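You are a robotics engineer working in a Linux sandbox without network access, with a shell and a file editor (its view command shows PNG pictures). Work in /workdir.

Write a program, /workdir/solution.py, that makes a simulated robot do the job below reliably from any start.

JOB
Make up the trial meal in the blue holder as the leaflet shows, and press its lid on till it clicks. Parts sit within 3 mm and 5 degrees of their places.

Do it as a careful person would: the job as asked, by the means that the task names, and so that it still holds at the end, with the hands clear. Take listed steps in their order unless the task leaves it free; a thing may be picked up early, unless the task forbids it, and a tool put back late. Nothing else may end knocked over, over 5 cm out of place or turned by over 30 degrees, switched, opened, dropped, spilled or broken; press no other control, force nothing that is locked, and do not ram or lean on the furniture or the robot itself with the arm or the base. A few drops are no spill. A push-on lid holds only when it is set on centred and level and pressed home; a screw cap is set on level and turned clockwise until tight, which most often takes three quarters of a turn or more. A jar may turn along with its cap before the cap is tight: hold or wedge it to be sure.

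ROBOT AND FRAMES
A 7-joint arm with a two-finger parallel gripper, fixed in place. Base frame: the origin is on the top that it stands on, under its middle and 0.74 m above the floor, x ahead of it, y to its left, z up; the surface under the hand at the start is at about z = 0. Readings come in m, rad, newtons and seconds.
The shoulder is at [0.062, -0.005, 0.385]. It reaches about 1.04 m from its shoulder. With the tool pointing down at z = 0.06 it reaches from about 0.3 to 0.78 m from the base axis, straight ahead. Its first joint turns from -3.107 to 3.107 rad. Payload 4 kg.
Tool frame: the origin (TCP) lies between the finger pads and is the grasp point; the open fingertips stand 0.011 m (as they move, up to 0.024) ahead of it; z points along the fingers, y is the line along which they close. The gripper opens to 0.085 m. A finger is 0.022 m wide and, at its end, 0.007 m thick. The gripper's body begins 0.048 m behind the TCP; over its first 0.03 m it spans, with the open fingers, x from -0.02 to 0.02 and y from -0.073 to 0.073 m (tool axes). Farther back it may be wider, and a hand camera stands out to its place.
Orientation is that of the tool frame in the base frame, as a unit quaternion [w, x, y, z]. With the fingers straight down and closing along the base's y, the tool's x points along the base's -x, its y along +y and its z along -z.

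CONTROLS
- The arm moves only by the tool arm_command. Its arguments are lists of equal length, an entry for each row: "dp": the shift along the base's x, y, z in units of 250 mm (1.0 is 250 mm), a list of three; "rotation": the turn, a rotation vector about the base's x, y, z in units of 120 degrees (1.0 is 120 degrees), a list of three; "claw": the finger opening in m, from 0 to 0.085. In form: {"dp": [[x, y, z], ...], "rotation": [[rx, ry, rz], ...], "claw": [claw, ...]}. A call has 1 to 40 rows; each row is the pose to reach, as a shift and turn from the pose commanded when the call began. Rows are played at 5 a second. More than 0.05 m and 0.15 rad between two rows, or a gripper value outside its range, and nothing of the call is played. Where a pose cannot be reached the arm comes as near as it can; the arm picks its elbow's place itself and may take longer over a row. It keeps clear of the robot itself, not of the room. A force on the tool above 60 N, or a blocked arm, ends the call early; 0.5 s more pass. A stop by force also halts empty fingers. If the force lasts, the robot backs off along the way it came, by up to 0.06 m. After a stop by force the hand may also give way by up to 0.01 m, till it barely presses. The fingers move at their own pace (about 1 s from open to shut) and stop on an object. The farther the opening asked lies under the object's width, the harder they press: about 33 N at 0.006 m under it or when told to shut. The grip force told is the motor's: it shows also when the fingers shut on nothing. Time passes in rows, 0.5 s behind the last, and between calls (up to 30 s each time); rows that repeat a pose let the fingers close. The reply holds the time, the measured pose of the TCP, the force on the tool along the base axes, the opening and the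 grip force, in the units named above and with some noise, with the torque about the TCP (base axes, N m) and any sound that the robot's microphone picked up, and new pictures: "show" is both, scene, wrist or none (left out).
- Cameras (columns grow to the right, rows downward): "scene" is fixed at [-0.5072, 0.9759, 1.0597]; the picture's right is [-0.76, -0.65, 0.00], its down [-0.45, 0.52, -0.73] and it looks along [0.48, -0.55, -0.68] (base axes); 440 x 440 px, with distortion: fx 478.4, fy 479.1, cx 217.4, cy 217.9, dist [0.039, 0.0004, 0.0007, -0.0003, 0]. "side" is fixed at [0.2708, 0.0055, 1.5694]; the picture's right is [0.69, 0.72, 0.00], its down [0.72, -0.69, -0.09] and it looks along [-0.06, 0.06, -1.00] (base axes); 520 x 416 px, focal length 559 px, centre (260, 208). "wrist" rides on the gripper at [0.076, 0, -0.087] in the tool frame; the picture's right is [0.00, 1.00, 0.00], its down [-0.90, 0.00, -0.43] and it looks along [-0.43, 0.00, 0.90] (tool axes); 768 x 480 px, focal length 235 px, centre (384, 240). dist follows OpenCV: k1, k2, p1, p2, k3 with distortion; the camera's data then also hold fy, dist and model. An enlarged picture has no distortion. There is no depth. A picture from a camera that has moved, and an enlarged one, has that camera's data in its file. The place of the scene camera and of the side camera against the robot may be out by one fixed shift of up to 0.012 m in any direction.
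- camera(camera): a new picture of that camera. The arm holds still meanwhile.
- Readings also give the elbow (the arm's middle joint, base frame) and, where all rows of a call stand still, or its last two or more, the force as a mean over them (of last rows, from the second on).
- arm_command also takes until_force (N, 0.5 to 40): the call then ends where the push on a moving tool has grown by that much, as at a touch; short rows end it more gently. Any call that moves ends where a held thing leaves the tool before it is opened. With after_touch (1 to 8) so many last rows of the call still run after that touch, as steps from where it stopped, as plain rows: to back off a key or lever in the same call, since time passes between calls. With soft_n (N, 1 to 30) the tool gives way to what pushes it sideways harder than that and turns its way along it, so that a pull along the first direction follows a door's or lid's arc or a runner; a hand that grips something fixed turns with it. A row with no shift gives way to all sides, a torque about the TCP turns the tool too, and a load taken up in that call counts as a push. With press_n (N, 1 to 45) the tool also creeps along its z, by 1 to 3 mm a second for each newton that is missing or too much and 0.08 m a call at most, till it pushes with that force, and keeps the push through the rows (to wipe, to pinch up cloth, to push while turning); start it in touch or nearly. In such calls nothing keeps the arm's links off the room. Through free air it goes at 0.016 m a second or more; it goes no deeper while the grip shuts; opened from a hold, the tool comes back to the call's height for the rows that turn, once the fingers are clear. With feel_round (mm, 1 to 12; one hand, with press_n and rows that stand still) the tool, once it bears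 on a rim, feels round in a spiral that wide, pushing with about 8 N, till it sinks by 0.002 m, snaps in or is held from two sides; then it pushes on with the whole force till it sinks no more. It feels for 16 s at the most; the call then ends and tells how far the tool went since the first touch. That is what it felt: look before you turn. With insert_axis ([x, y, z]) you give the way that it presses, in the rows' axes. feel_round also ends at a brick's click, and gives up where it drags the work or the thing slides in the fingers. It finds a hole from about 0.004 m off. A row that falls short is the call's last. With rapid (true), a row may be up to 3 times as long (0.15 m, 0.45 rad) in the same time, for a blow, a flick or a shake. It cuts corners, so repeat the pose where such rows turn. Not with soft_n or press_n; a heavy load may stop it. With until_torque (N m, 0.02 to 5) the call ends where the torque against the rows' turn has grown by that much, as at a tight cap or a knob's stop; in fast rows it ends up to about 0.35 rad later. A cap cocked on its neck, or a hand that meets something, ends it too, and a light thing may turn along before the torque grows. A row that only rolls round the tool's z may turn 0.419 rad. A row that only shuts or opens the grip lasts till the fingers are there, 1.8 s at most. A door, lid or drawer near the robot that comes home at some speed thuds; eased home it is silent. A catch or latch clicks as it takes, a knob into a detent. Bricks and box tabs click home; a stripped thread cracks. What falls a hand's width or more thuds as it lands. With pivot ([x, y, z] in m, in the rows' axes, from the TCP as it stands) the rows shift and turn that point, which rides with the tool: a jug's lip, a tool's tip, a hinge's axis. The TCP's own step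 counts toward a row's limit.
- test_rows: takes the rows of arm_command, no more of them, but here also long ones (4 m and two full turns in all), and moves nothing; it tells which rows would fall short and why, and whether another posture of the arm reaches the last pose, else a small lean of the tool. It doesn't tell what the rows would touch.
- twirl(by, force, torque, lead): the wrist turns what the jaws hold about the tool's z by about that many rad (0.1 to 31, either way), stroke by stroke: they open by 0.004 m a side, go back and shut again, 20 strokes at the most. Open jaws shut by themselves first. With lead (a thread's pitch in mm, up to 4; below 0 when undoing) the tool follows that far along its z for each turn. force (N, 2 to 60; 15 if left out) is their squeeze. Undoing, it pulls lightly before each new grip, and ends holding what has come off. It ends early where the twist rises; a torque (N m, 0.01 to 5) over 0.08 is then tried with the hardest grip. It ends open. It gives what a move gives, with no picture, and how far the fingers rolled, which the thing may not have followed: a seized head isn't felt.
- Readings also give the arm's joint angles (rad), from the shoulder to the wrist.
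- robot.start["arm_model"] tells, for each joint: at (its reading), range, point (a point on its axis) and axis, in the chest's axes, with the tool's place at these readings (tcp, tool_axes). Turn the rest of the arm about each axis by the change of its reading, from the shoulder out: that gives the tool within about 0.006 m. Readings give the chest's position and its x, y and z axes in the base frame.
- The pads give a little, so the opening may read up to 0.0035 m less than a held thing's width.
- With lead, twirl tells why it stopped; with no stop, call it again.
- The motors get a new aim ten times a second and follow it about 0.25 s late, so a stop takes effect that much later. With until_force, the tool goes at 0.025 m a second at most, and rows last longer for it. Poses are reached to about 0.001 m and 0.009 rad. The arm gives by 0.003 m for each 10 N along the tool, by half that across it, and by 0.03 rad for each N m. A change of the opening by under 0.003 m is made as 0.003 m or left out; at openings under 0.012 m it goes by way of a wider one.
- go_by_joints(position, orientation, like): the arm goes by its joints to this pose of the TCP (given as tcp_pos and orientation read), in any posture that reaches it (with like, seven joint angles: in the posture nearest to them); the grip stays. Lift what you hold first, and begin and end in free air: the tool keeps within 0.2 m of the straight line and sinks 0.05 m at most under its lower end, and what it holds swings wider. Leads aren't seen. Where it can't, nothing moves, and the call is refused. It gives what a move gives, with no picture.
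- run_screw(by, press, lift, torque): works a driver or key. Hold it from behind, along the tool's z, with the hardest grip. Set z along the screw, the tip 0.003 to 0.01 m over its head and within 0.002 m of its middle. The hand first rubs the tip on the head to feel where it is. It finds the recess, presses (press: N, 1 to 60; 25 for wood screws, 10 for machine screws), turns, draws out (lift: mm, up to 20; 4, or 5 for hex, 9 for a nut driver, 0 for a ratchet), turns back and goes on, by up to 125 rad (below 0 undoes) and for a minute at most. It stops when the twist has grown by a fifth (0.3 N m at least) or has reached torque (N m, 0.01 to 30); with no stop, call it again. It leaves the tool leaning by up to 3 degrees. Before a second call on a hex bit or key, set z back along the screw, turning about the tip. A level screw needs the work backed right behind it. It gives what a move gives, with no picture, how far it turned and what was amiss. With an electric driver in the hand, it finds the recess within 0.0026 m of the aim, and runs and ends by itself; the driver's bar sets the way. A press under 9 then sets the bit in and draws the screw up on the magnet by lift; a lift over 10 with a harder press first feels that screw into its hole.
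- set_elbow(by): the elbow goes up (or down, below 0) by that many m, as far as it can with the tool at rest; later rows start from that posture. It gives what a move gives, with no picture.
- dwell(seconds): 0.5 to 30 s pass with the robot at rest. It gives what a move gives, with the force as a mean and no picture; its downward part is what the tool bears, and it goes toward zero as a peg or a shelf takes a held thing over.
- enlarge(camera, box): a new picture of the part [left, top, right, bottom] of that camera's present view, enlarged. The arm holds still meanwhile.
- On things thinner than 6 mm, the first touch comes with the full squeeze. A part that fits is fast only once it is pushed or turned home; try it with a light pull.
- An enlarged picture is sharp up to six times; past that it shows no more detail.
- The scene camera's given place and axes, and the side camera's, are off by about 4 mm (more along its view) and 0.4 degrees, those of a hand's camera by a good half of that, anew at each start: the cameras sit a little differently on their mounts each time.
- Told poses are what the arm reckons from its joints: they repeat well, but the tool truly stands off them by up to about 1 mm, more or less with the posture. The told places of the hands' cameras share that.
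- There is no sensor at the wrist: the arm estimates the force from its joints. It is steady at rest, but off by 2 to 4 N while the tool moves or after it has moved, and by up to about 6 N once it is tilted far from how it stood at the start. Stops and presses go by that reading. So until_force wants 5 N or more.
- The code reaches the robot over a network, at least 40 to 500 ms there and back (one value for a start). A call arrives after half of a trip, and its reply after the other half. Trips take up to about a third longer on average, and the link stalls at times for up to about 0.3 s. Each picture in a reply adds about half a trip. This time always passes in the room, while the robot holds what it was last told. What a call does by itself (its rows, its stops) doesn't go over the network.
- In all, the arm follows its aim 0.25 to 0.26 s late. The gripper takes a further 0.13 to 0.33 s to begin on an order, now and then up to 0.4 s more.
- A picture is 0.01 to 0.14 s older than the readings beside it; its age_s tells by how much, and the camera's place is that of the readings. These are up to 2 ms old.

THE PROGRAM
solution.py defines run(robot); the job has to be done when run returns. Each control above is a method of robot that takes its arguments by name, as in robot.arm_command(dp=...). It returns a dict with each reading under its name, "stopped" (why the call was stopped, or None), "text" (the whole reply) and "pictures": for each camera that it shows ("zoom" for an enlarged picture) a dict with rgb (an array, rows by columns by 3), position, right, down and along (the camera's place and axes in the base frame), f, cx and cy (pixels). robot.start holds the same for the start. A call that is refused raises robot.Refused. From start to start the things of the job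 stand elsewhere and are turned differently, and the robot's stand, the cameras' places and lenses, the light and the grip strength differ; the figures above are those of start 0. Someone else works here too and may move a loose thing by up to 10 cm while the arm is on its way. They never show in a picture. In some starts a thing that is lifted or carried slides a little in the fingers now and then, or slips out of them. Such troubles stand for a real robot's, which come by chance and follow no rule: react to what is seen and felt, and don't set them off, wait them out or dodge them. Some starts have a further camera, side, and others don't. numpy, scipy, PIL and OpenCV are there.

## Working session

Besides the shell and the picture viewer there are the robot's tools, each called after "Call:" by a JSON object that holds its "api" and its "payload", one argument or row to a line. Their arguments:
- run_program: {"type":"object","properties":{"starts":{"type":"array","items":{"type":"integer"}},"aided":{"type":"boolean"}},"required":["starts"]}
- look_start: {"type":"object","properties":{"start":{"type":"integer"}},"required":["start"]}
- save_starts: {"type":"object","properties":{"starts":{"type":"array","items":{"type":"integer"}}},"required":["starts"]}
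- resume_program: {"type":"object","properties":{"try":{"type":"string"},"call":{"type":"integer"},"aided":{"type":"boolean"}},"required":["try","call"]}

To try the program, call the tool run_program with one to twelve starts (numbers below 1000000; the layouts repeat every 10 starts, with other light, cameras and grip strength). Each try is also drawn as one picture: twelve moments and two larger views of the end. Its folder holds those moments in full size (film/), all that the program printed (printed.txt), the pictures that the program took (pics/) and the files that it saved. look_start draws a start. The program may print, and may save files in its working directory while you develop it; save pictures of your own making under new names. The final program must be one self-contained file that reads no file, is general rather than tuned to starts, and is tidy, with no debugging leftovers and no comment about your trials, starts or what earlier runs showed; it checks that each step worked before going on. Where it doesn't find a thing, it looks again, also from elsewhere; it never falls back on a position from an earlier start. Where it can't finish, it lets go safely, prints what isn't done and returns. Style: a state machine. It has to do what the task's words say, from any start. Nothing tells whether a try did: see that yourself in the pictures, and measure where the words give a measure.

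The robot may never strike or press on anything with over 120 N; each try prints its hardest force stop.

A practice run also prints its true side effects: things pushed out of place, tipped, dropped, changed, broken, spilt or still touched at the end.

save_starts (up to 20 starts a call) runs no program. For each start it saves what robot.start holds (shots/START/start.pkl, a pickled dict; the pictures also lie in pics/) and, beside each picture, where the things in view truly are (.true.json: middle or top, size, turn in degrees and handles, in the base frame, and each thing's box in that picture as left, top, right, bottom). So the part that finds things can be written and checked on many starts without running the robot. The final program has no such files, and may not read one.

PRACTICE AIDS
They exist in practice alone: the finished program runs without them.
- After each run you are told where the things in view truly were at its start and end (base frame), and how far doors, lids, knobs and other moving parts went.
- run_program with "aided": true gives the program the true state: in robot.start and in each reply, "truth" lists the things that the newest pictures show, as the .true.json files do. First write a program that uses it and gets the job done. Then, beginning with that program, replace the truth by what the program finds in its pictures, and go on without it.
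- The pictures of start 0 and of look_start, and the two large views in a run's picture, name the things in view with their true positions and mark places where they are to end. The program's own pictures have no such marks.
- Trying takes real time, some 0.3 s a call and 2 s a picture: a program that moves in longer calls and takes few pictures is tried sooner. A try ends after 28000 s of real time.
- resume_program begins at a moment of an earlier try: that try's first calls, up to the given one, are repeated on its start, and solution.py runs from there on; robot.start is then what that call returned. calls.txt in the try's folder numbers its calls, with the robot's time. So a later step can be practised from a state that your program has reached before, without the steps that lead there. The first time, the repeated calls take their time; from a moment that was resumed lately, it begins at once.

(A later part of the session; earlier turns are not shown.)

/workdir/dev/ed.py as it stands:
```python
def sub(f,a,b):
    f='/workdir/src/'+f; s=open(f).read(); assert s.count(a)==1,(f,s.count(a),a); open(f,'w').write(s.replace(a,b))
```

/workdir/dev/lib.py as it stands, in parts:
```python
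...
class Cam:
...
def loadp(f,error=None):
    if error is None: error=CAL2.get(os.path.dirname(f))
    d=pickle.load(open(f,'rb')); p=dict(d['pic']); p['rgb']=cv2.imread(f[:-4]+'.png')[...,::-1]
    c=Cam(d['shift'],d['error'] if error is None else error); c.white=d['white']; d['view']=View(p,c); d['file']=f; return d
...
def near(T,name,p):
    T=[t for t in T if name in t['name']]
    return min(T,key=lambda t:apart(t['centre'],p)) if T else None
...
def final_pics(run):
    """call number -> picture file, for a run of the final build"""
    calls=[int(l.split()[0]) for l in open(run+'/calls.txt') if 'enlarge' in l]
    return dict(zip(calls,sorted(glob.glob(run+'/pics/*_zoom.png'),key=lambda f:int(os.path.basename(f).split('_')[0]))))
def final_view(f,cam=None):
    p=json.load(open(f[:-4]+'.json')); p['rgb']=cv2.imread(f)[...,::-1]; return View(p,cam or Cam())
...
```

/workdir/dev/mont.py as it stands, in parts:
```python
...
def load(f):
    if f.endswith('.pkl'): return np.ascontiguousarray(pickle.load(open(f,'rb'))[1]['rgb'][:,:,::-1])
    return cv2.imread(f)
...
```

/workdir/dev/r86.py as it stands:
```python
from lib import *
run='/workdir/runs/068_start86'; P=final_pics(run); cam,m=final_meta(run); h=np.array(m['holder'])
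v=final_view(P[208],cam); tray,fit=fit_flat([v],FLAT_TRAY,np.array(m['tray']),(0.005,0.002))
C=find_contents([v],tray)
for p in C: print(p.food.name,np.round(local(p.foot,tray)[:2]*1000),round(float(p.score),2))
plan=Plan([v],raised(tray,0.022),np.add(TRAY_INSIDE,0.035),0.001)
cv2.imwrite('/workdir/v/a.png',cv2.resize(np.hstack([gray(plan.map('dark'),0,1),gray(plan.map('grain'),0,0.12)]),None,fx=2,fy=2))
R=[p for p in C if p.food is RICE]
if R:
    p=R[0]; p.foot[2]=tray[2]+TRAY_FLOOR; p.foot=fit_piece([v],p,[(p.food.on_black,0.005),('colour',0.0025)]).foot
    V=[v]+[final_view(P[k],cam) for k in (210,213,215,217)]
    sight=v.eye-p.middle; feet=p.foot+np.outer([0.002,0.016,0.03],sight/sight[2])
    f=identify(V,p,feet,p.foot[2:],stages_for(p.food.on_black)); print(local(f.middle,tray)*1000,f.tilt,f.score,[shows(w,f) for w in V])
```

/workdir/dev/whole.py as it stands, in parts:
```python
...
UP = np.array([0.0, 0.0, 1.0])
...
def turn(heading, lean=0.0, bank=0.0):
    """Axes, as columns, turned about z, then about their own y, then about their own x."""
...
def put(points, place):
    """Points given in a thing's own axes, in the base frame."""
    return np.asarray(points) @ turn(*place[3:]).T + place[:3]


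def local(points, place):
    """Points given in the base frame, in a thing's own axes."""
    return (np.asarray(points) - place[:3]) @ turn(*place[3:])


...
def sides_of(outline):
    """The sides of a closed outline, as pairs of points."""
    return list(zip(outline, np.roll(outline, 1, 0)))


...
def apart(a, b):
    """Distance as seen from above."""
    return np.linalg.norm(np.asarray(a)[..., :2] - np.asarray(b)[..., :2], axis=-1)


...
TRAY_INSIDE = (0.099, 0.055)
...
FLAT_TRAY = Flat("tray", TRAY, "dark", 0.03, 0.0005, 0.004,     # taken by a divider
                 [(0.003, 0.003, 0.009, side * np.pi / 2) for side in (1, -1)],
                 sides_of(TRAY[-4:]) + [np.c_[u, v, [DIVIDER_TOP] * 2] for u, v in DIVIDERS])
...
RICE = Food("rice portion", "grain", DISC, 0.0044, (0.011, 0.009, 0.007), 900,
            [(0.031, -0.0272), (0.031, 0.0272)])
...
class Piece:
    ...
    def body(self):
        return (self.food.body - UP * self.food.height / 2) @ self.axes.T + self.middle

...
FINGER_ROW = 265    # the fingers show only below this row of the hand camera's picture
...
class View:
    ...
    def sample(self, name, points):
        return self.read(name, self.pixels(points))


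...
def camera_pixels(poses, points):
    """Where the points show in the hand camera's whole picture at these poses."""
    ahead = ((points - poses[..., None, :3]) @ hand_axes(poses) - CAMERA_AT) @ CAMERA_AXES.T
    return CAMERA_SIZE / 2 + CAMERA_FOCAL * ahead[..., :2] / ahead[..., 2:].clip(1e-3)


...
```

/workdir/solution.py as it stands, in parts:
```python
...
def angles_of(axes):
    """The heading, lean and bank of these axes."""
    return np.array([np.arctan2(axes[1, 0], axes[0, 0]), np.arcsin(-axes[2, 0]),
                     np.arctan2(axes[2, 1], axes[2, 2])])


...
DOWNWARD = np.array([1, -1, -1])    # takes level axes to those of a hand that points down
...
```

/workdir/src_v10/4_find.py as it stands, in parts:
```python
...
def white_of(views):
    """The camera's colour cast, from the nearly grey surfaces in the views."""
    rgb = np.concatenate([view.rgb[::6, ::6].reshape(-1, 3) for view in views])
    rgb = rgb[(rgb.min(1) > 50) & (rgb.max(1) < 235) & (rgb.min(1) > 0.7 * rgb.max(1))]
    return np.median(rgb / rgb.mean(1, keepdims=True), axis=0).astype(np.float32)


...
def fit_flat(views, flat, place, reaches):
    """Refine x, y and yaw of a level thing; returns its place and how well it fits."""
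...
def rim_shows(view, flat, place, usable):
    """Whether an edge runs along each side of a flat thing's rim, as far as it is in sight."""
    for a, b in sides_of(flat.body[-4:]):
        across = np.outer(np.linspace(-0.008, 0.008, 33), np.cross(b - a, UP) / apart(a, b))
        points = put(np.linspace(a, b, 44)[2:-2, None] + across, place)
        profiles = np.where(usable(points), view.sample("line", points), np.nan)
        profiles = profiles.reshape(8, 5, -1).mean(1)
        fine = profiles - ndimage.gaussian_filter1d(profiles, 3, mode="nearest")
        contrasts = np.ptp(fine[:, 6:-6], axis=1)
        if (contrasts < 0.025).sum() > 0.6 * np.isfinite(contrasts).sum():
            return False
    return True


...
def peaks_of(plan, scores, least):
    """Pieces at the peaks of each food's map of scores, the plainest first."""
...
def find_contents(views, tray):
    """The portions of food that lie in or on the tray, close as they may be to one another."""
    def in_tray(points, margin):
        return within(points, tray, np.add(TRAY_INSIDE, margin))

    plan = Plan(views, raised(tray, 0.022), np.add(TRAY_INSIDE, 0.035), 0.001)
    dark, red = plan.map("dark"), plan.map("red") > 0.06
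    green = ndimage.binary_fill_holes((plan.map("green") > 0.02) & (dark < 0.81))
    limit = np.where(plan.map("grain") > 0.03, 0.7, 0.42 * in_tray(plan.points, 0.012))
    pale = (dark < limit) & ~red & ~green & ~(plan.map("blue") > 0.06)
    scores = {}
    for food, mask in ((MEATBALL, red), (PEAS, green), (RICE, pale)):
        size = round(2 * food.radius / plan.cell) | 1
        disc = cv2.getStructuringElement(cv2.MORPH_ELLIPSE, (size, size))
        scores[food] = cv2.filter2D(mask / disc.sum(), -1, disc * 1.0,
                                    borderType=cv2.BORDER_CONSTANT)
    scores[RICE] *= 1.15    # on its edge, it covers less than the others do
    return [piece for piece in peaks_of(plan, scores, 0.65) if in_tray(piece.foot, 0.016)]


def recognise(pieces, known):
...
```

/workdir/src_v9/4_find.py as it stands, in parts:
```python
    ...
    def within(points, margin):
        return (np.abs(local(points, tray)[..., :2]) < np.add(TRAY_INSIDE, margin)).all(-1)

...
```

```bash
cd /workdir/dev && python3 - <<'E'
from ed import sub
sub('4_find.py','''    return [piece for piece in peaks_of(plan, scores, 0.65) if in_tray(piece.foot, 0.016)]
''','''    return [piece for piece in peaks_of(plan, scores, 0.65)
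            if in_tray(piece.foot, 0.016) and (piece.food is not RICE or hides_floor(piece))]
''')
sub('4_find.py','''        return within(points, tray, np.add(TRAY_INSIDE, margin))

''','''        return within(points, tray, np.add(TRAY_INSIDE, margin))

    def hides_floor(piece):     # as rice does, and glare on the rim and the table does not
        under = in_tray(plan.points, 0.002) & (apart(plan.points, piece.foot) < RICE.radius)
        return pale[under].sum() > 0.3 * under.sum()

''')
E
python3 r86.py; cat > rs1.py <<'E'
from lib import *
def rs(view,flat,place,usable,sig,thr):
    for a, b in sides_of(flat.body[-4:]):
        across = np.outer(np.linspace(-0.008, 0.008, 33), np.cross(b - a, UP) / apart(a, b))
        points = put(np.linspace(a, b, 44)[2:-2, None] + across, place)
        profiles = np.where(usable(points), view.sample(sig, points), np.nan)
        profiles = profiles.reshape(8, 5, -1).mean(1)
        fine = profiles - ndimage.gaussian_filter1d(profiles, 3, mode="nearest")
        contrasts = np.ptp(fine[:, 6:-6], axis=1)
        if (contrasts < thr).sum() > 0.6 * np.isfinite(contrasts).sum(): return False
    return True
opts=[('line',0.025),('dark',0.015),('dark',0.025),('dark',0.04)]
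res={o:Counter() for o in opts}; n=0; bad=[]
for f in sorted(glob.glob('/workdir/runs/0[2-6]*/p*_fetch_tray.pkl')):
    m=pickle.load(open(f,'rb'))
    if m['pose'][2]>0.13 or not m.get('truth') or m['tray'] is None: continue
    t=near(m['truth'],'tray',m['tray'])
    if t is None: continue
    d=loadp(f); us=lambda p: camera_pixels(d['pose'],p)[...,1]<FINGER_ROW
    there=apart(t['centre'],m['tray'])<0.003
    for o in opts:
        r=rs(d['view'],FLAT_TRAY,m['tray'],us,*o); res[o]['there' if there else 'moved',r]+=1
        if there and not r: bad.append((o,f[14:]))
        if there:
            ax=turn(m['tray'][3]); far=np.sign(local(d['view'].eye,m['tray'])[1])
            for s in (0.02,0.04,0.06):      # the assumed far side lies over the tray's inside
                res[o]['shifted',rs(d['view'],FLAT_TRAY,m['tray']-np.r_[far*s*ax[:,1],0],us,*o)]+=1
for o in opts: print(o,sorted(res[o].items()))
print(bad[:6])
E
python3 rs1.py
```

```text
meatball [-81.  39.] 0.93
meatball [-81.   4.] 0.93
meatball [-50.   4.] 0.93
meatball [-51.  38.] 0.92
meatball [-16.  37.] 0.92
('line', 0.025) [(('moved', False), 5), (('moved', True), 1), (('shifted', False), 66), (('shifted', True), 231), (('there', True), 99)]
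('dark', 0.015) [(('moved', False), 6), (('shifted', False), 288), (('shifted', True), 9), (('there', False), 1), (('there', True), 98)]
('dark', 0.025) [(('moved', False), 6), (('shifted', False), 297), (('there', False), 2), (('there', True), 97)]
('dark', 0.04) [(('moved', False), 6), (('shifted', False), 297), (('there', False), 4), (('there', True), 95)]
[(('dark', 0.015), '045_start140/p0044_fetch_tray.pkl'), (('dark', 0.025), '045_start140/p0044_fetch_tray.pkl'), (('dark', 0.04), '045_start140/p0044_fetch_tray.pkl'), (('dark', 0.04), '056_start150/p0107_fetch_tray.pkl'), (('dark', 0.04), '056_start150/p0180_fetch_tray.pkl'), (('dark', 0.025), '067_start80/p0052_fetch_tray.pkl')]
```

```bash
cd /workdir/dev && python3 - <<'E'
from ed import sub
sub('4_find.py','''view.sample("line", points), np.nan)''','''view.sample(flat.signal, points), np.nan)''')
E
python3 - <<'E'
from lib import *
run='/workdir/runs/069_start200'; P=final_pics(run); K=list(P); cam=Cam(); cam.white=white_of([final_view(P[k],cam) for k in K[:11]])
for a,b,g in ((49,57,(0.199,0.423)),(96,101,(0.196,0.478))):
    tray,fit=fit_flat([final_view(P[a],cam)],FLAT_TRAY,np.array([*g,0,0.017]),(0.015,0.006,0.002)); v=final_view(P[b],cam)
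    pose=np.r_[v.tcp,angles_of(v.tool_axes*DOWNWARD)]
    print(a,tray,round(fit,2),rim_shows(v,FLAT_TRAY,tray,lambda p: camera_pixels(pose,p)[...,1]<FINGER_ROW))
E
cd /workdir && dev/build.sh final && cp -r src src_v11 && cp solution.py dev/final_070.py && awk 'length>100' solution.py | wc -l; diff dev/final_066.py solution.py; python3 -m pyflakes solution.py 2>&1 | head -5; grep -nE "open\(|pickle|imwrite|truth|start [0-9]" solution.py
```

```text
49 [0.195 0.42  0.    0.016] 0.55 False
96 [0.194 0.475 0.    0.018] 0.51 True
2100 solution.py
0
522c522
<         profiles = np.where(usable(points), view.sample("line", points), np.nan)
---
>         profiles = np.where(usable(points), view.sample(flat.signal, points), np.nan)
765a766,769
>     def hides_floor(piece):     # as rice does, and glare on the rim and the table does not
>         under = in_tray(plan.points, 0.002) & (apart(plan.points, piece.foot) < RICE.radius)
>         return pale[under].sum() > 0.3 * under.sum()
> 
778c782,783
<     return [piece for piece in peaks_of(plan, scores, 0.65) if in_tray(piece.foot, 0.016)]
---
>     return [piece for piece in peaks_of(plan, scores, 0.65)
>             if in_tray(piece.foot, 0.016) and (piece.food is not RICE or hides_floor(piece))]
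python3.13: No module named pyflakes
```

Call:
{"api": "run_program", "payload": {
  "starts": [201,202,203,204,205,206,207,208,209,210,216,214]
}}

```text
start 201: the program ran to its end; ended at 1570 s after 788 calls; force stops 0; side effects: none; picture: runs/071_start201/film.png
truly, at the start (base frame, m): four-part tray middle [0.499, 0.113, 0.019], turned 131.0 degrees; frozen meatball middle [0.518, 0.391, 0.015], turned 164.0 degrees; frozen meatball middle [0.632, 0.415, 0.015], turned -58.0 degrees; frozen meatball middle [0.436, -0.095, 0.015], turned 149.0 degrees; frozen meatball middle [0.345, 0.327, 0.015], turned -50.0 degrees; frozen meatball middle [0.655, 0.18, 0.025], turned -169.0 degrees; frozen meatball middle [0.738, 0.276, 0.015], turned 110.0 degrees; gravy pellet middle [0.222, -0.364, 0.01], turned -102.0 degrees; gravy pellet middle [-0.03, -0.325, 0.02], turned 156.0 degrees; gravy pellet middle [0.078, -0.385, 0.02], turned -144.0 degrees; rice portion middle [0.088, -0.509, 0.012], turned -91.0 degrees; rice portion middle [0.014, -0.243, 0.022], turned -68.0 degrees; pea portion middle [0.162, -0.474, 0.011], turned -19.0 degrees; pea portion middle [-0.121, -0.205, 0.011], turned -177.0 degrees; pea portion middle [-0.096, -0.3, 0.011], turned -17.0 degrees; clear lid middle [0.162, -0.205, 0.013], turned -45.0 degrees
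truly, at the end (base frame, m): four-part tray middle [0.311, -0.028, 0.027], turned -135.0 degrees; frozen meatball middle [0.35, -0.044, 0.027], turned 92.0 degrees; frozen meatball middle [0.325, -0.02, 0.027], turned -31.0 degrees; frozen meatball middle [0.371, -0.02, 0.027], turned -136.0 degrees; frozen meatball middle [0.351, 0.004, 0.027], turned -39.0 degrees; frozen meatball middle [0.396, 0.003, 0.027], turned 135.0 degrees; frozen meatball middle [0.372, 0.027, 0.027], turned 141.0 degrees; gravy pellet middle [0.32, 0.031, 0.021], turned -90.0 degrees; gravy pellet middle [0.344, 0.055, 0.021], turned -149.0 degrees; gravy pellet middle [0.296, 0.009, 0.021], turned -84.0 degrees; rice portion middle [0.308, -0.07, 0.024], turned -61.0 degrees; rice portion middle [0.27, -0.032, 0.024], turned 5.0 degrees; pea portion middle [0.255, -0.087, 0.023], turned 80.0 degrees; pea portion middle [0.228, -0.059, 0.023], turned -9.0 degrees; pea portion middle [0.28, -0.11, 0.023], turned 124.0 degrees; clear lid middle [0.311, -0.028, 0.052], turned 45.0 degrees
fetch_food: the fingers met something on their way down
place_food: stopped in row 4: the held thing left the tool; the commanded pose is now the measured one
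place_food: stopped in row 3: the held thing left the tool; the commanded pose is now the measured one
The meal is made up and closed.

start 202: the program ran to its end; ended at 1017 s after 464 calls; force stops 0; side effects: none; picture: runs/071_start202/film.png
truly, at the start (base frame, m): four-part tray middle [0.286, 0.446, 0.019], turned 178.0 degrees; frozen meatball middle [0.232, 0.649, 0.025], turned 173.0 degrees; frozen meatball middle [0.016, 0.365, 0.015], turned 79.0 degrees; frozen meatball middle [0.292, 0.761, 0.015], turned 179.0 degrees; frozen meatball middle [0.385, 0.564, 0.025], turned -144.0 degrees; frozen meatball middle [0.069, 0.685, 0.015], turned -170.0 degrees; frozen meatball middle [0.098, 0.362, 0.015], turned -135.0 degrees; gravy pellet middle [0.391, -0.15, 0.02], turned 131.0 degrees; gravy pellet middle [0.242, -0.145, 0.02], turned 177.0 degrees; gravy pellet middle [0.49, -0.171, 0.01], turned 18.0 degrees; rice portion middle [0.39, -0.252, 0.022], turned -135.0 degrees; rice portion middle [0.182, -0.162, 0.022], turned -23.0 degrees; pea portion middle [0.206, -0.347, 0.011], turned 173.0 degrees; pea portion middle [0.25, -0.289, 0.011], turned 35.0 degrees; clear lid middle [0.292, -0.039, 0.013], turned -3.0 degrees; meat board middle [0.294, 0.611, 0.005], turned -97.0 degrees
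truly, at the end (base frame, m): four-part tray middle [0.24, 0.2, 0.027], turned -90.0 degrees; frozen meatball middle [0.278, 0.216, 0.027], turned 100.0 degrees; frozen meatball middle [0.245, 0.216, 0.027], turned 36.0 degrees; frozen meatball middle [0.244, 0.282, 0.027], turned -164.0 degrees; frozen meatball middle [0.278, 0.248, 0.027], turned -126.0 degrees; frozen meatball middle [0.279, 0.282, 0.027], turned 108.0 degrees; frozen meatball middle [0.245, 0.249, 0.027], turned -178.0 degrees; gravy pellet middle [0.205, 0.216, 0.021], turned 161.0 degrees; gravy pellet middle [0.205, 0.282, 0.021], turned -154.0 degrees; gravy pellet middle [0.204, 0.249, 0.021], turned 46.0 degrees; rice portion middle [0.268, 0.17, 0.024], turned -106.0 degrees; rice portion middle [0.213, 0.169, 0.024], turned 50.0 degrees; pea portion middle [0.241, 0.12, 0.023], turned -55.0 degrees; pea portion middle [0.204, 0.119, 0.023], turned -57.0 degrees; pea portion middle [0.277, 0.119, 0.023], turned 167.0 degrees; clear lid middle [0.24, 0.2, 0.052], turned 90.0 degrees
The meal is made up and closed.

start 203: the program ran to its end; ended at 1290 s after 639 calls; force stops 0; side effects: none; picture: runs/071_start203/film.png
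truly, at the start (base frame, m): four-part tray middle [0.314, 0.426, 0.019], turned -178.0 degrees; frozen meatball middle [0.362, 0.616, 0.025], turned -109.0 degrees; frozen meatball middle [0.328, 0.565, 0.025], turned 165.0 degrees; frozen meatball middle [0.164, 0.724, 0.015], turned 70.0 degrees; frozen meatball middle [0.383, 0.554, 0.025], turned -142.0 degrees; frozen meatball middle [0.537, 0.52, 0.015], turned 56.0 degrees; frozen meatball middle [0.273, 0.711, 0.015], turned -142.0 degrees; gravy pellet middle [0.164, -0.224, 0.02], turned 167.0 degrees; gravy pellet middle [0.408, -0.165, 0.01], turned -128.0 degrees; gravy pellet middle [0.46, -0.281, 0.01], turned -118.0 degrees; rice portion middle [0.233, -0.158, 0.022], turned -144.0 degrees; rice portion middle [0.052, -0.25, 0.022], turned 5.0 degrees; pea portion middle [0.18, -0.308, 0.016], turned -177.0 degrees; pea portion middle [0.364, 0.157, 0.011], turned 157.0 degrees; pea portion middle [0.236, 0.238, 0.019], turned 0.0 degrees; clear lid middle [0.305, -0.032, 0.013], turned -1.0 degrees
truly, at the end (base frame, m): four-part tray middle [0.24, 0.201, 0.027], turned -90.0 degrees; frozen meatball middle [0.277, 0.25, 0.027], turned -90.0 degrees; frozen meatball middle [0.243, 0.217, 0.027], turned 135.0 degrees; frozen meatball middle [0.278, 0.282, 0.027], turned -26.0 degrees; frozen meatball middle [0.245, 0.25, 0.027], turned -159.0 degrees; frozen meatball middle [0.278, 0.217, 0.027], turned -36.0 degrees; frozen meatball middle [0.244, 0.282, 0.027], turned -126.0 degrees; gravy pellet middle [0.204, 0.283, 0.021], turned -138.0 degrees; gravy pellet middle [0.203, 0.216, 0.021], turned -99.0 degrees; gravy pellet middle [0.203, 0.249, 0.021], turned -74.0 degrees; rice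 portion middle [0.214, 0.17, 0.024], turned -85.0 degrees; rice portion middle [0.266, 0.169, 0.024], turned 110.0 degrees; pea portion middle [0.239, 0.119, 0.023], turned -79.0 degrees; pea portion middle [0.203, 0.12, 0.023], turned -164.0 degrees; pea portion middle [0.275, 0.12, 0.023], turned 16.0 degrees; clear lid middle [0.24, 0.201, 0.052], turned 90.0 degrees
The meal is made up and closed.

start 204: the program ran to its end; ended at 1059 s after 504 calls; force stops 0; side effects: none; picture: runs/071_start204/film.png
truly, at the start (base frame, m): four-part tray middle [0.327, 0.353, 0.019], turned -177.0 degrees; frozen meatball middle [0.079, 0.238, 0.015], turned -180.0 degrees; frozen meatball middle [-0.002, 0.465, 0.015], turned 32.0 degrees; frozen meatball middle [0.342, 0.703, 0.015], turned 86.0 degrees; frozen meatball middle [0.455, 0.595, 0.015], turned 158.0 degrees; frozen meatball middle [0.13, 0.362, 0.015], turned 72.0 degrees; frozen meatball middle [0.055, 0.509, 0.015], turned 114.0 degrees; gravy pellet middle [0.21, -0.288, 0.02], turned 18.0 degrees; gravy pellet middle [0.236, -0.379, 0.01], turned -77.0 degrees; gravy pellet middle [0.257, -0.271, 0.02], turned 89.0 degrees; rice portion middle [0.516, -0.226, 0.012], turned -51.0 degrees; rice portion middle [0.195, -0.212, 0.022], turned -124.0 degrees; pea portion middle [0.326, -0.371, 0.011], turned 70.0 degrees; pea portion middle [0.342, -0.264, 0.021], turned -51.0 degrees; pea portion middle [0.387, 0.051, 0.011], turned 107.0 degrees; clear lid middle [0.293, -0.075, 0.013], turned -6.0 degrees
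truly, at the end (base frame, m): four-part tray middle [0.239, 0.15, 0.027], turned -90.0 degrees; frozen meatball middle [0.277, 0.166, 0.027], turned 92.0 degrees; frozen meatball middle [0.243, 0.165, 0.027], turned -14.0 degrees; frozen meatball middle [0.243, 0.232, 0.027], turned 119.0 degrees; frozen meatball middle [0.278, 0.233, 0.027], turned 110.0 degrees; frozen meatball middle [0.277, 0.199, 0.027], turned 55.0 degrees; frozen meatball middle [0.245, 0.199, 0.027], turned 71.0 degrees; gravy pellet middle [0.203, 0.232, 0.021], turned 60.0 degrees; gravy pellet middle [0.204, 0.166, 0.021], turned -2.0 degrees; gravy pellet middle [0.204, 0.199, 0.021], turned 150.0 degrees; rice portion middle [0.267, 0.119, 0.024], turned -6.0 degrees; rice portion middle [0.212, 0.119, 0.024], turned -48.0 degrees; pea portion middle [0.239, 0.069, 0.023], turned -171.0 degrees; pea portion middle [0.277, 0.069, 0.023], turned 63.0 degrees; pea portion middle [0.203, 0.07, 0.023], turned 105.0 degrees; clear lid middle [0.239, 0.15, 0.052], turned 90.0 degrees
looking for the gravy pellet
The meal is made up and closed.

start 205: the program ran to its end; ended at 1099 s after 495 calls; force stops 0; side effects: none; picture: runs/071_start205/film.png
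truly, at the start (base frame, m): four-part tray middle [0.493, 0.236, 0.019], turned 137.0 degrees; frozen meatball middle [0.761, 0.24, 0.025], turned 92.0 degrees; frozen meatball middle [0.656, 0.497, 0.015], turned 178.0 degrees; frozen meatball middle [0.665, 0.032, 0.015], turned 150.0 degrees; frozen meatball middle [0.738, 0.437, 0.015], turned -96.0 degrees; frozen meatball middle [0.772, 0.148, 0.014], turned 38.0 degrees; frozen meatball middle [0.468, 0.501, 0.015], turned -179.0 degrees; gravy pellet middle [0.114, -0.439, 0.01], turned 74.0 degrees; gravy pellet middle [0.07, -0.247, 0.02], turned -65.0 degrees; gravy pellet middle [0.092, -0.304, 0.02], turned 136.0 degrees; rice portion middle [0.244, -0.448, 0.012], turned 53.0 degrees; rice portion middle [0.112, -0.203, 0.022], turned -42.0 degrees; pea portion middle [0.411, -0.149, 0.011], turned -42.0 degrees; pea portion middle [-0.054, -0.225, 0.011], turned 72.0 degrees; pea portion middle [0.315, -0.399, 0.011], turned 86.0 degrees; clear lid middle [0.264, -0.168, 0.013], turned -46.0 degrees
truly, at the end (base frame, m): four-part tray middle [0.382, 0.044, 0.027], turned -135.0 degrees; frozen meatball middle [0.396, 0.052, 0.027], turned 72.0 degrees; frozen meatball middle [0.467, 0.074, 0.027], turned 97.0 degrees; frozen meatball middle [0.419, 0.075, 0.027], turned 146.0 degrees; frozen meatball middle [0.442, 0.098, 0.027], turned -80.0 degrees; frozen meatball middle [0.421, 0.028, 0.026], turned -21.0 degrees; frozen meatball middle [0.443, 0.05, 0.027], turned -170.0 degrees; gravy pellet middle [0.39, 0.103, 0.021], turned 120.0 degrees; gravy pellet middle [0.414, 0.126, 0.021], turned -17.0 degrees; gravy pellet middle [0.368, 0.08, 0.021], turned 180.0 degrees; rice portion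 middle [0.378, 0.002, 0.024], turned 97.0 degrees; rice portion middle [0.341, 0.04, 0.024], turned 3.0 degrees; pea portion middle [0.351, -0.04, 0.023], turned 33.0 degrees; pea portion middle [0.299, 0.013, 0.023], turned -121.0 degrees; pea portion middle [0.324, -0.014, 0.023], turned -124.0 degrees; clear lid middle [0.382, 0.044, 0.052], turned 45.0 degrees
The meal is made up and closed.

start 206: the program ran to its end; ended at 906 s after 417 calls; force stops 0; side effects: none; picture: runs/071_start206/film.png
truly, at the start (base frame, m): four-part tray middle [0.517, 0.199, 0.019], turned 134.0 degrees; frozen meatball middle [0.742, 0.204, 0.025], turned -42.0 degrees; frozen meatball middle [0.455, 0.395, 0.015], turned 60.0 degrees; frozen meatball middle [0.624, 0.404, 0.025], turned -93.0 degrees; frozen meatball middle [0.626, 0.274, 0.025], turned -157.0 degrees; frozen meatball middle [0.788, 0.401, 0.015], turned -121.0 degrees; frozen meatball middle [0.677, 0.139, 0.015], turned -107.0 degrees; gravy pellet middle [0.229, -0.425, 0.01], turned 157.0 degrees; gravy pellet middle [0.186, -0.35, 0.02], turned -18.0 degrees; gravy pellet middle [0.29, -0.401, 0.01], turned 82.0 degrees; rice portion middle [-0.015, -0.309, 0.012], turned -82.0 degrees; rice portion middle [0.077, -0.159, 0.022], turned -65.0 degrees; pea portion middle [0.044, -0.242, 0.021], turned 39.0 degrees; pea portion middle [0.436, -0.097, 0.011], turned 23.0 degrees; pea portion middle [0.233, -0.302, 0.021], turned 70.0 degrees; clear lid middle [0.287, -0.164, 0.013], turned -39.0 degrees
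truly, at the end (base frame, m): four-part tray middle [0.382, 0.043, 0.027], turned -135.0 degrees; frozen meatball middle [0.466, 0.074, 0.027], turned -105.0 degrees; frozen meatball middle [0.396, 0.051, 0.027], turned 14.0 degrees; frozen meatball middle [0.419, 0.027, 0.027], turned -167.0 degrees; frozen meatball middle [0.419, 0.075, 0.027], turned -175.0 degrees; frozen meatball middle [0.442, 0.097, 0.027], turned -106.0 degrees; frozen meatball middle [0.442, 0.051, 0.027], turned -98.0 degrees; gravy pellet middle [0.391, 0.104, 0.021], turned -174.0 degrees; gravy pellet middle [0.414, 0.126, 0.021], turned 17.0 degrees; gravy pellet middle [0.367, 0.08, 0.021], turned 96.0 degrees; rice portion middle [0.38, 0.002, 0.024], turned -7.0 degrees; rice portion middle [0.342, 0.041, 0.024], turned -4.0 degrees; pea portion middle [0.299, 0.013, 0.023], turned 153.0 degrees; pea portion middle [0.325, -0.013, 0.023], turned 82.0 degrees; pea portion middle [0.35, -0.04, 0.023], turned 173.0 degrees; clear lid middle [0.382, 0.043, 0.052], turned 45.0 degrees
The meal is made up and closed.

start 207: the program ran to its end; ended at 1547 s after 652 calls; force stops 0; side effects: none; picture: runs/071_start207/film.png
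truly, at the start (base frame, m): four-part tray middle [0.506, 0.099, 0.019], turned 131.0 degrees; frozen meatball middle [0.669, 0.188, 0.025], turned -25.0 degrees; frozen meatball middle [0.334, 0.177, 0.015], turned -89.0 degrees; frozen meatball middle [0.656, 0.408, 0.015], turned 153.0 degrees; frozen meatball middle [0.591, 0.198, 0.025], turned -88.0 degrees; frozen meatball middle [0.697, 0.338, 0.015], turned -96.0 degrees; frozen meatball middle [0.728, -0.046, 0.015], turned -5.0 degrees; gravy pellet middle [-0.097, -0.152, 0.01], turned -111.0 degrees; gravy pellet middle [0.172, -0.371, 0.02], turned 22.0 degrees; gravy pellet middle [0.043, -0.253, 0.02], turned -145.0 degrees; rice portion middle [0.253, -0.497, 0.012], turned -90.0 degrees; rice portion middle [0.176, -0.554, 0.012], turned 14.0 degrees; pea portion middle [0.299, -0.388, 0.011], turned -165.0 degrees; pea portion middle [0.195, -0.452, 0.011], turned 112.0 degrees; pea portion middle [-0.085, -0.407, 0.011], turned -160.0 degrees; clear lid middle [0.176, -0.212, 0.013], turned -43.0 degrees
truly, at the end (base frame, m): four-part tray middle [0.311, -0.027, 0.027], turned -135.0 degrees; frozen meatball middle [0.373, -0.02, 0.027], turned 11.0 degrees; frozen meatball middle [0.349, 0.004, 0.027], turned -118.0 degrees; frozen meatball middle [0.397, 0.003, 0.027], turned 62.0 degrees; frozen meatball middle [0.324, -0.02, 0.027], turned -108.0 degrees; frozen meatball middle [0.371, 0.028, 0.027], turned -81.0 degrees; frozen meatball middle [0.349, -0.043, 0.027], turned -93.0 degrees; gravy pellet middle [0.343, 0.056, 0.021], turned -38.0 degrees; gravy pellet middle [0.32, 0.033, 0.021], turned 54.0 degrees; gravy pellet middle [0.296, 0.009, 0.021], turned -91.0 degrees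; rice portion middle [0.308, -0.069, 0.024], turned -91.0 degrees; rice portion middle [0.27, -0.031, 0.024], turned 58.0 degrees; pea portion middle [0.255, -0.084, 0.023], turned -60.0 degrees; pea portion middle [0.229, -0.059, 0.023], turned -144.0 degrees; pea portion middle [0.282, -0.11, 0.023], turned -2.0 degrees; clear lid middle [0.311, -0.027, 0.052], turned 45.0 degrees
fetch_tray: the tray does not show where it was
The meal is made up and closed.

start 208: the program ran to its end; ended at 1087 s after 526 calls; force stops 0; side effects: none; picture: runs/071_start208/film.png
truly, at the start (base frame, m): four-part tray middle [0.28, 0.376, 0.019], turned -179.0 degrees; frozen meatball middle [0.506, 0.662, 0.015], turned -156.0 degrees; frozen meatball middle [0.503, 0.465, 0.015], turned -142.0 degrees; frozen meatball middle [0.411, 0.486, 0.025], turned -13.0 degrees; frozen meatball middle [0.251, 0.509, 0.025], turned 50.0 degrees; frozen meatball middle [0.076, 0.288, 0.015], turned -37.0 degrees; frozen meatball middle [0.193, 0.528, 0.015], turned -118.0 degrees; gravy pellet middle [0.342, -0.349, 0.01], turned 150.0 degrees; gravy pellet middle [0.248, -0.335, 0.01], turned -173.0 degrees; gravy pellet middle [0.249, -0.27, 0.02], turned -14.0 degrees; rice portion middle [0.458, -0.302, 0.012], turned -170.0 degrees; rice portion middle [0.114, -0.345, 0.012], turned -52.0 degrees; pea portion middle [0.275, -0.21, 0.021], turned 53.0 degrees; pea portion middle [0.509, -0.164, 0.011], turned 55.0 degrees; pea portion middle [0.382, 0.126, 0.011], turned -133.0 degrees; clear lid middle [0.29, -0.067, 0.013], turned -4.0 degrees
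truly, at the end (base frame, m): four-part tray middle [0.24, 0.15, 0.027], turned -90.0 degrees; frozen meatball middle [0.244, 0.233, 0.027], turned 86.0 degrees; frozen meatball middle [0.278, 0.232, 0.027], turned 122.0 degrees; frozen meatball middle [0.277, 0.2, 0.027], turned 55.0 degrees; frozen meatball middle [0.244, 0.199, 0.027], turned 18.0 degrees; frozen meatball middle [0.278, 0.167, 0.027], turned -126.0 degrees; frozen meatball middle [0.243, 0.166, 0.027], turned -154.0 degrees; gravy pellet middle [0.204, 0.199, 0.021], turned -152.0 degrees; gravy pellet middle [0.204, 0.165, 0.021], turned -103.0 degrees; gravy pellet middle [0.204, 0.232, 0.021], turned 11.0 degrees; rice portion middle [0.267, 0.12, 0.024], turned -126.0 degrees; rice portion middle [0.214, 0.119, 0.024], turned 50.0 degrees; pea portion middle [0.204, 0.07, 0.023], turned 151.0 degrees; pea portion middle [0.239, 0.071, 0.023], turned 147.0 degrees; pea portion middle [0.277, 0.07, 0.023], turned -106.0 degrees; clear lid middle [0.24, 0.15, 0.052], turned 90.0 degrees
fetch_food: the fingers did not shut on a meatball
inspect: stopped in row 6: the arm was blocked (arm near the robot's body); the commanded pose is now the measured one
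The meal is made up and closed.

start 209: the program ran to its end; ended at 1368 s after 691 calls; force stops 0; side effects: none; picture: runs/071_start209/film.png
truly, at the start (base frame, m): four-part tray middle [0.583, 0.169, 0.019], turned 134.0 degrees; frozen meatball middle [0.323, 0.288, 0.015], turned 148.0 degrees; frozen meatball middle [0.815, 0.319, 0.015], turned -123.0 degrees; frozen meatball middle [0.358, 0.19, 0.015], turned -64.0 degrees; frozen meatball middle [0.651, 0.271, 0.025], turned 128.0 degrees; frozen meatball middle [0.544, 0.372, 0.015], turned -83.0 degrees; frozen meatball middle [0.721, 0.228, 0.025], turned 137.0 degrees; gravy pellet middle [0.008, -0.362, 0.01], turned 80.0 degrees; gravy pellet middle [0.334, -0.333, 0.01], turned -104.0 degrees; gravy pellet middle [0.045, -0.243, 0.02], turned -10.0 degrees; rice portion middle [0.24, -0.457, 0.012], turned 137.0 degrees; rice portion middle [0.072, -0.16, 0.022], turned -71.0 degrees; pea portion middle [0.123, -0.335, 0.021], turned -46.0 degrees; pea portion middle [0.167, -0.306, 0.021], turned -137.0 degrees; pea portion middle [0.125, -0.421, 0.011], turned -138.0 degrees; clear lid middle [0.261, -0.171, 0.013], turned -45.0 degrees
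truly, at the end (base frame, m): four-part tray middle [0.38, 0.042, 0.027], turned -135.0 degrees; frozen meatball middle [0.394, 0.049, 0.027], turned 111.0 degrees; frozen meatball middle [0.442, 0.097, 0.027], turned -106.0 degrees; frozen meatball middle [0.418, 0.073, 0.027], turned -96.0 degrees; frozen meatball middle [0.42, 0.026, 0.027], turned 63.0 degrees; frozen meatball middle [0.442, 0.05, 0.027], turned -96.0 degrees; frozen meatball middle [0.466, 0.073, 0.027], turned 64.0 degrees; gravy pellet middle [0.366, 0.078, 0.021], turned -162.0 degrees; gravy pellet middle [0.39, 0.102, 0.021], turned -90.0 degrees; gravy pellet middle [0.413, 0.125, 0.021], turned 94.0 degrees; rice portion middle [0.378, 0.001, 0.024], turned 153.0 degrees; rice portion middle [0.341, 0.039, 0.024], turned -11.0 degrees; pea portion middle [0.349, -0.04, 0.023], turned 94.0 degrees; pea portion middle [0.298, 0.012, 0.023], turned -18.0 degrees; pea portion middle [0.324, -0.016, 0.023], turned -5.0 degrees; clear lid middle [0.38, 0.042, 0.052], turned 45.0 degrees
fetch_tray: stopped in row 6: the held thing left the tool; the commanded pose is now the measured one
place_food: stopped in row 5: the held thing left the tool; the commanded pose is now the measured one
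place_food: stopped in row 8: the held thing left the tool; the commanded pose is now the measured one
looking for the rice portion
The meal is made up and closed.

start 210: the program ran to its end; ended at 1189 s after 569 calls; force stops 0; side effects: none; picture: runs/071_start210/film.png
truly, at the start (base frame, m): four-part tray middle [0.199, 0.423, 0.019], turned 1.0 degrees; frozen meatball middle [0.106, 0.678, 0.025], turned 57.0 degrees; frozen meatball middle [0.127, 0.619, 0.025], turned 115.0 degrees; frozen meatball middle [0.354, 0.442, 0.015], turned -57.0 degrees; frozen meatball middle [0.418, 0.423, 0.015], turned 11.0 degrees; frozen meatball middle [0.011, 0.453, 0.015], turned 4.0 degrees; frozen meatball middle [0.509, 0.543, 0.015], turned -48.0 degrees; gravy pellet middle [0.472, -0.136, 0.01], turned -159.0 degrees; gravy pellet middle [0.43, -0.189, 0.01], turned 180.0 degrees; gravy pellet middle [0.313, -0.138, 0.02], turned 14.0 degrees; rice portion middle [0.341, -0.268, 0.02], turned -29.0 degrees; rice portion middle [0.057, -0.2, 0.012], turned -4.0 degrees; pea portion middle [0.173, -0.313, 0.011], turned 148.0 degrees; pea portion middle [0.455, -0.242, 0.011], turned -39.0 degrees; pea portion middle [0.222, -0.198, 0.021], turned 121.0 degrees; clear lid middle [0.3, -0.02, 0.013], turned 0.0 degrees
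truly, at the end (base frame, m): four-part tray middle [0.241, 0.2, 0.027], turned -90.0 degrees; frozen meatball middle [0.279, 0.281, 0.027], turned -39.0 degrees; frozen meatball middle [0.279, 0.216, 0.027], turned 26.0 degrees; frozen meatball middle [0.278, 0.248, 0.027], turned -18.0 degrees; frozen meatball middle [0.245, 0.215, 0.027], turned -3.0 degrees; frozen meatball middle [0.245, 0.249, 0.027], turned -41.0 degrees; frozen meatball middle [0.244, 0.282, 0.027], turned -4.0 degrees; gravy pellet middle [0.204, 0.249, 0.021], turned -143.0 degrees; gravy pellet middle [0.204, 0.216, 0.021], turned -153.0 degrees; gravy pellet middle [0.204, 0.281, 0.021], turned 45.0 degrees; rice portion middle [0.268, 0.17, 0.024], turned 102.0 degrees; rice portion middle [0.214, 0.169, 0.024], turned 99.0 degrees; pea portion middle [0.277, 0.119, 0.023], turned -66.0 degrees; pea portion middle [0.241, 0.12, 0.023], turned 67.0 degrees; pea portion middle [0.205, 0.119, 0.023], turned -115.0 degrees; clear lid middle [0.241, 0.2, 0.052], turned 90.0 degrees
fetch_tray: the tray does not show where it was
fetch_food: stopped in row 2: the arm was blocked (arm near the robot's body); the commanded pose is now the measured one
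The meal is made up and closed.

start 216: the program ran to its end; ended at 1186 s after 520 calls; force stops 0; side effects: none; picture: runs/071_start216/film.png
truly, at the start (base frame, m): four-part tray middle [0.517, 0.199, 0.019], turned 134.0 degrees; frozen meatball middle [0.742, 0.204, 0.025], turned -42.0 degrees; frozen meatball middle [0.455, 0.395, 0.015], turned 60.0 degrees; frozen meatball middle [0.624, 0.404, 0.025], turned -93.0 degrees; frozen meatball middle [0.626, 0.274, 0.025], turned -157.0 degrees; frozen meatball middle [0.788, 0.401, 0.015], turned -121.0 degrees; frozen meatball middle [0.677, 0.139, 0.015], turned -107.0 degrees; gravy pellet middle [0.229, -0.425, 0.01], turned 157.0 degrees; gravy pellet middle [0.186, -0.35, 0.02], turned -18.0 degrees; gravy pellet middle [0.29, -0.401, 0.01], turned 82.0 degrees; rice portion middle [-0.015, -0.309, 0.012], turned -82.0 degrees; rice portion middle [0.077, -0.159, 0.022], turned -65.0 degrees; pea portion middle [0.044, -0.242, 0.021], turned 39.0 degrees; pea portion middle [0.436, -0.097, 0.011], turned 23.0 degrees; pea portion middle [0.233, -0.302, 0.021], turned 70.0 degrees; clear lid middle [0.287, -0.164, 0.013], turned -39.0 degrees
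truly, at the end (base frame, m): four-part tray middle [0.381, 0.042, 0.027], turned -135.0 degrees; frozen meatball middle [0.467, 0.073, 0.027], turned -116.0 degrees; frozen meatball middle [0.396, 0.05, 0.027], turned 15.0 degrees; frozen meatball middle [0.42, 0.026, 0.027], turned -168.0 degrees; frozen meatball middle [0.419, 0.073, 0.027], turned -174.0 degrees; frozen meatball middle [0.443, 0.097, 0.027], turned -102.0 degrees; frozen meatball middle [0.443, 0.05, 0.027], turned -77.0 degrees; gravy pellet middle [0.391, 0.102, 0.021], turned -174.0 degrees; gravy pellet middle [0.413, 0.125, 0.021], turned 18.0 degrees; gravy pellet middle [0.367, 0.078, 0.021], turned 97.0 degrees; rice portion middle [0.379, 0.0, 0.024], turned -7.0 degrees; rice portion middle [0.34, 0.039, 0.024], turned -5.0 degrees; pea portion middle [0.299, 0.011, 0.023], turned 171.0 degrees; pea portion middle [0.325, -0.015, 0.023], turned 83.0 degrees; pea portion middle [0.352, -0.041, 0.023], turned 176.0 degrees; clear lid middle [0.381, 0.042, 0.052], turned 45.0 degrees
fetch_food: a meatball is not where it was
The meal is made up and closed.

start 214: the program ran to its end; ended at 1272 s after 606 calls; force stops 0; side effects: none; picture: runs/071_start214/film.png
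truly, at the start (base frame, m): four-part tray middle [0.327, 0.353, 0.019], turned -177.0 degrees; frozen meatball middle [0.079, 0.238, 0.015], turned -180.0 degrees; frozen meatball middle [-0.002, 0.465, 0.015], turned 32.0 degrees; frozen meatball middle [0.342, 0.703, 0.015], turned 86.0 degrees; frozen meatball middle [0.455, 0.595, 0.015], turned 158.0 degrees; frozen meatball middle [0.13, 0.362, 0.015], turned 72.0 degrees; frozen meatball middle [0.055, 0.509, 0.015], turned 114.0 degrees; gravy pellet middle [0.21, -0.288, 0.02], turned 18.0 degrees; gravy pellet middle [0.236, -0.379, 0.01], turned -77.0 degrees; gravy pellet middle [0.257, -0.271, 0.02], turned 89.0 degrees; rice portion middle [0.516, -0.226, 0.012], turned -51.0 degrees; rice portion middle [0.195, -0.212, 0.022], turned -124.0 degrees; pea portion middle [0.326, -0.371, 0.011], turned 70.0 degrees; pea portion middle [0.342, -0.264, 0.021], turned -51.0 degrees; pea portion middle [0.387, 0.051, 0.011], turned 107.0 degrees; clear lid middle [0.293, -0.075, 0.013], turned -6.0 degrees
truly, at the end (base frame, m): four-part tray middle [0.24, 0.15, 0.027], turned -90.0 degrees; frozen meatball middle [0.278, 0.166, 0.027], turned 91.0 degrees; frozen meatball middle [0.244, 0.166, 0.027], turned -14.0 degrees; frozen meatball middle [0.245, 0.232, 0.027], turned 119.0 degrees; frozen meatball middle [0.279, 0.233, 0.027], turned 108.0 degrees; frozen meatball middle [0.278, 0.199, 0.027], turned 91.0 degrees; frozen meatball middle [0.244, 0.198, 0.027], turned 71.0 degrees; gravy pellet middle [0.204, 0.232, 0.021], turned 62.0 degrees; gravy pellet middle [0.205, 0.166, 0.021], turned -2.0 degrees; gravy pellet middle [0.204, 0.2, 0.021], turned 150.0 degrees; rice portion middle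 [0.268, 0.119, 0.024], turned -20.0 degrees; rice portion middle [0.213, 0.119, 0.024], turned -63.0 degrees; pea portion middle [0.24, 0.07, 0.023], turned -170.0 degrees; pea portion middle [0.277, 0.069, 0.023], turned 64.0 degrees; pea portion middle [0.203, 0.069, 0.023], turned 105.0 degrees; clear lid middle [0.24, 0.15, 0.052], turned 90.0 degrees
looking for the gravy pellet
fetch_food: a rice portion is not where it was
The meal is made up and closed.
```

```bash
cd /workdir && python3 dev/judge.py <<E
201|311 -28 27 -135|350 -44 27 325 -20 27 371 -20 27 351 4 27 396 3 27 372 27 27 320 31 21 344 55 21 296 9 21 308 -70 24 270 -32 24 255 -87 23 228 -59 23 280 -110 23|311 -28 52 45
202|240 200 27 -90|278 216 27 245 216 27 244 282 27 278 248 27 279 282 27 245 249 27 205 216 21 205 282 21 204 249 21 268 170 24 213 169 24 241 120 23 204 119 23 277 119 23|240 200 52 90
203|240 201 27 -90|277 250 27 243 217 27 278 282 27 245 250 27 278 217 27 244 282 27 204 283 21 203 216 21 203 249 21 214 170 24 266 169 24 239 119 23 203 120 23 275 120 23|240 201 52 90
204|239 150 27 -90|277 166 27 243 165 27 243 232 27 278 233 27 277 199 27 245 199 27 203 232 21 204 166 21 204 199 21 267 119 24 212 119 24 239 69 23 277 69 23 203 70 23|239 150 52 90
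205|382 44 27 -135|396 52 27 467 74 27 419 75 27 442 98 27 421 28 26 443 50 27 390 103 21 414 126 21 368 80 21 378 2 24 341 40 24 351 -40 23 299 13 23 324 -14 23|382 44 52 45
206|382 43 27 -135|466 74 27 396 51 27 419 27 27 419 75 27 442 97 27 442 51 27 391 104 21 414 126 21 367 80 21 380 2 24 342 41 24 299 13 23 325 -13 23 350 -40 23|382 43 52 45
207|311 -27 27 -135|373 -20 27 349 4 27 397 3 27 324 -20 27 371 28 27 349 -43 27 343 56 21 320 33 21 296 9 21 308 -69 24 270 -31 24 255 -84 23 229 -59 23 282 -110 23|311 -27 52 45
208|240 150 27 -90|244 233 27 278 232 27 277 200 27 244 199 27 278 167 27 243 166 27 204 199 21 204 165 21 204 232 21 267 120 24 214 119 24 204 70 23 239 71 23 277 70 23|240 150 52 90
209|380 42 27 -135|394 49 27 442 97 27 418 73 27 420 26 27 442 50 27 466 73 27 366 78 21 390 102 21 413 125 21 378 1 24 341 39 24 349 -40 23 298 12 23 324 -16 23|380 42 52 45
210|241 200 27 -90|279 281 27 279 216 27 278 248 27 245 215 27 245 249 27 244 282 27 204 249 21 204 216 21 204 281 21 268 170 24 214 169 24 277 119 23 241 120 23 205 119 23|241 200 52 90
216|381 42 27 -135|467 73 27 396 50 27 420 26 27 419 73 27 443 97 27 443 50 27 391 102 21 413 125 21 367 78 21 379 0 24 340 39 24 299 11 23 325 -15 23 352 -41 23|381 42 52 45
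214|240 150 27 -90|278 166 27 244 166 27 245 232 27 279 233 27 278 199 27 244 198 27 204 232 21 205 166 21 204 200 21 268 119 24 213 119 24 240 70 23 277 69 23 203 69 23|240 150 52 90
E
cmp solution.py dev/final_070.py && echo same
```

```text
201 food vs tray 2.5 vs holder 2.5 heights ok True | tray 0.3 z 27.0 yaw 0.0 | lid 0.0 z 52.0 yaw 0.0
202 food vs tray 1.3 vs holder 1.3 heights ok True | tray 0.0 z 27.0 yaw 0.0 | lid 0.0 z 52.0 yaw 0.0
203 food vs tray 2.2 vs holder 1.6 heights ok True | tray 1.0 z 27.0 yaw 0.0 | lid 0.0 z 52.0 yaw 0.0
204 food vs tray 2.0 vs holder 1.4 heights ok True | tray 1.0 z 27.0 yaw 0.0 | lid 0.0 z 52.0 yaw 0.0
205 food vs tray 2.0 vs holder 1.8 heights ok True | tray 1.6 z 27.0 yaw 0.0 | lid 0.0 z 52.0 yaw 0.0
206 food vs tray 1.7 vs holder 1.9 heights ok True | tray 0.6 z 27.0 yaw 0.0 | lid 0.0 z 52.0 yaw 0.0
207 food vs tray 2.0 vs holder 1.9 heights ok True | tray 1.3 z 27.0 yaw 0.0 | lid 0.0 z 52.0 yaw 0.0
208 food vs tray 1.4 vs holder 1.4 heights ok True | tray 0.0 z 27.0 yaw 0.0 | lid 0.0 z 52.0 yaw 0.0
209 food vs tray 2.2 vs holder 2.4 heights ok True | tray 1.8 z 27.0 yaw 0.0 | lid 0.0 z 52.0 yaw 0.0
210 food vs tray 1.6 vs holder 1.6 heights ok True | tray 1.0 z 27.0 yaw 0.0 | lid 0.0 z 52.0 yaw 0.0
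216 food vs tray 2.0 vs holder 1.9 heights ok True | tray 0.9 z 27.0 yaw 0.0 | lid 0.0 z 52.0 yaw 0.0
214 food vs tray 1.2 vs holder 1.2 heights ok True | tray 0.0 z 27.0 yaw 0.0 | lid 0.0 z 52.0 yaw 0.0
same
```

```bash
cd /workdir/dev && python3 - <<'E'
import cv2,numpy as np
ims=[]
for s in (201,202,203,204,205,206,207,208,209,210,216,214):
    im=cv2.imread(f'/workdir/runs/071_start{s}/film.png')[610:850,760:1160].copy(); 
    import glob,os
    f=sorted(glob.glob(f'/workdir/runs/071_start{s}/pics/*_zoom.png'),key=lambda f:int(os.path.basename(f).split('_')[0]))[-1]
    im=cv2.resize(cv2.imread(f),(280,190),interpolation=cv2.INTER_AREA); cv2.putText(im,str(s),(4,18),0,0.6,(0,255,255),2); ims.append(im)
cv2.imwrite('/workdir/v/a.png',np.vstack([np.hstack(ims[i:i+4]) for i in (0,4,8)]))
E
```

```text
(no output)
```

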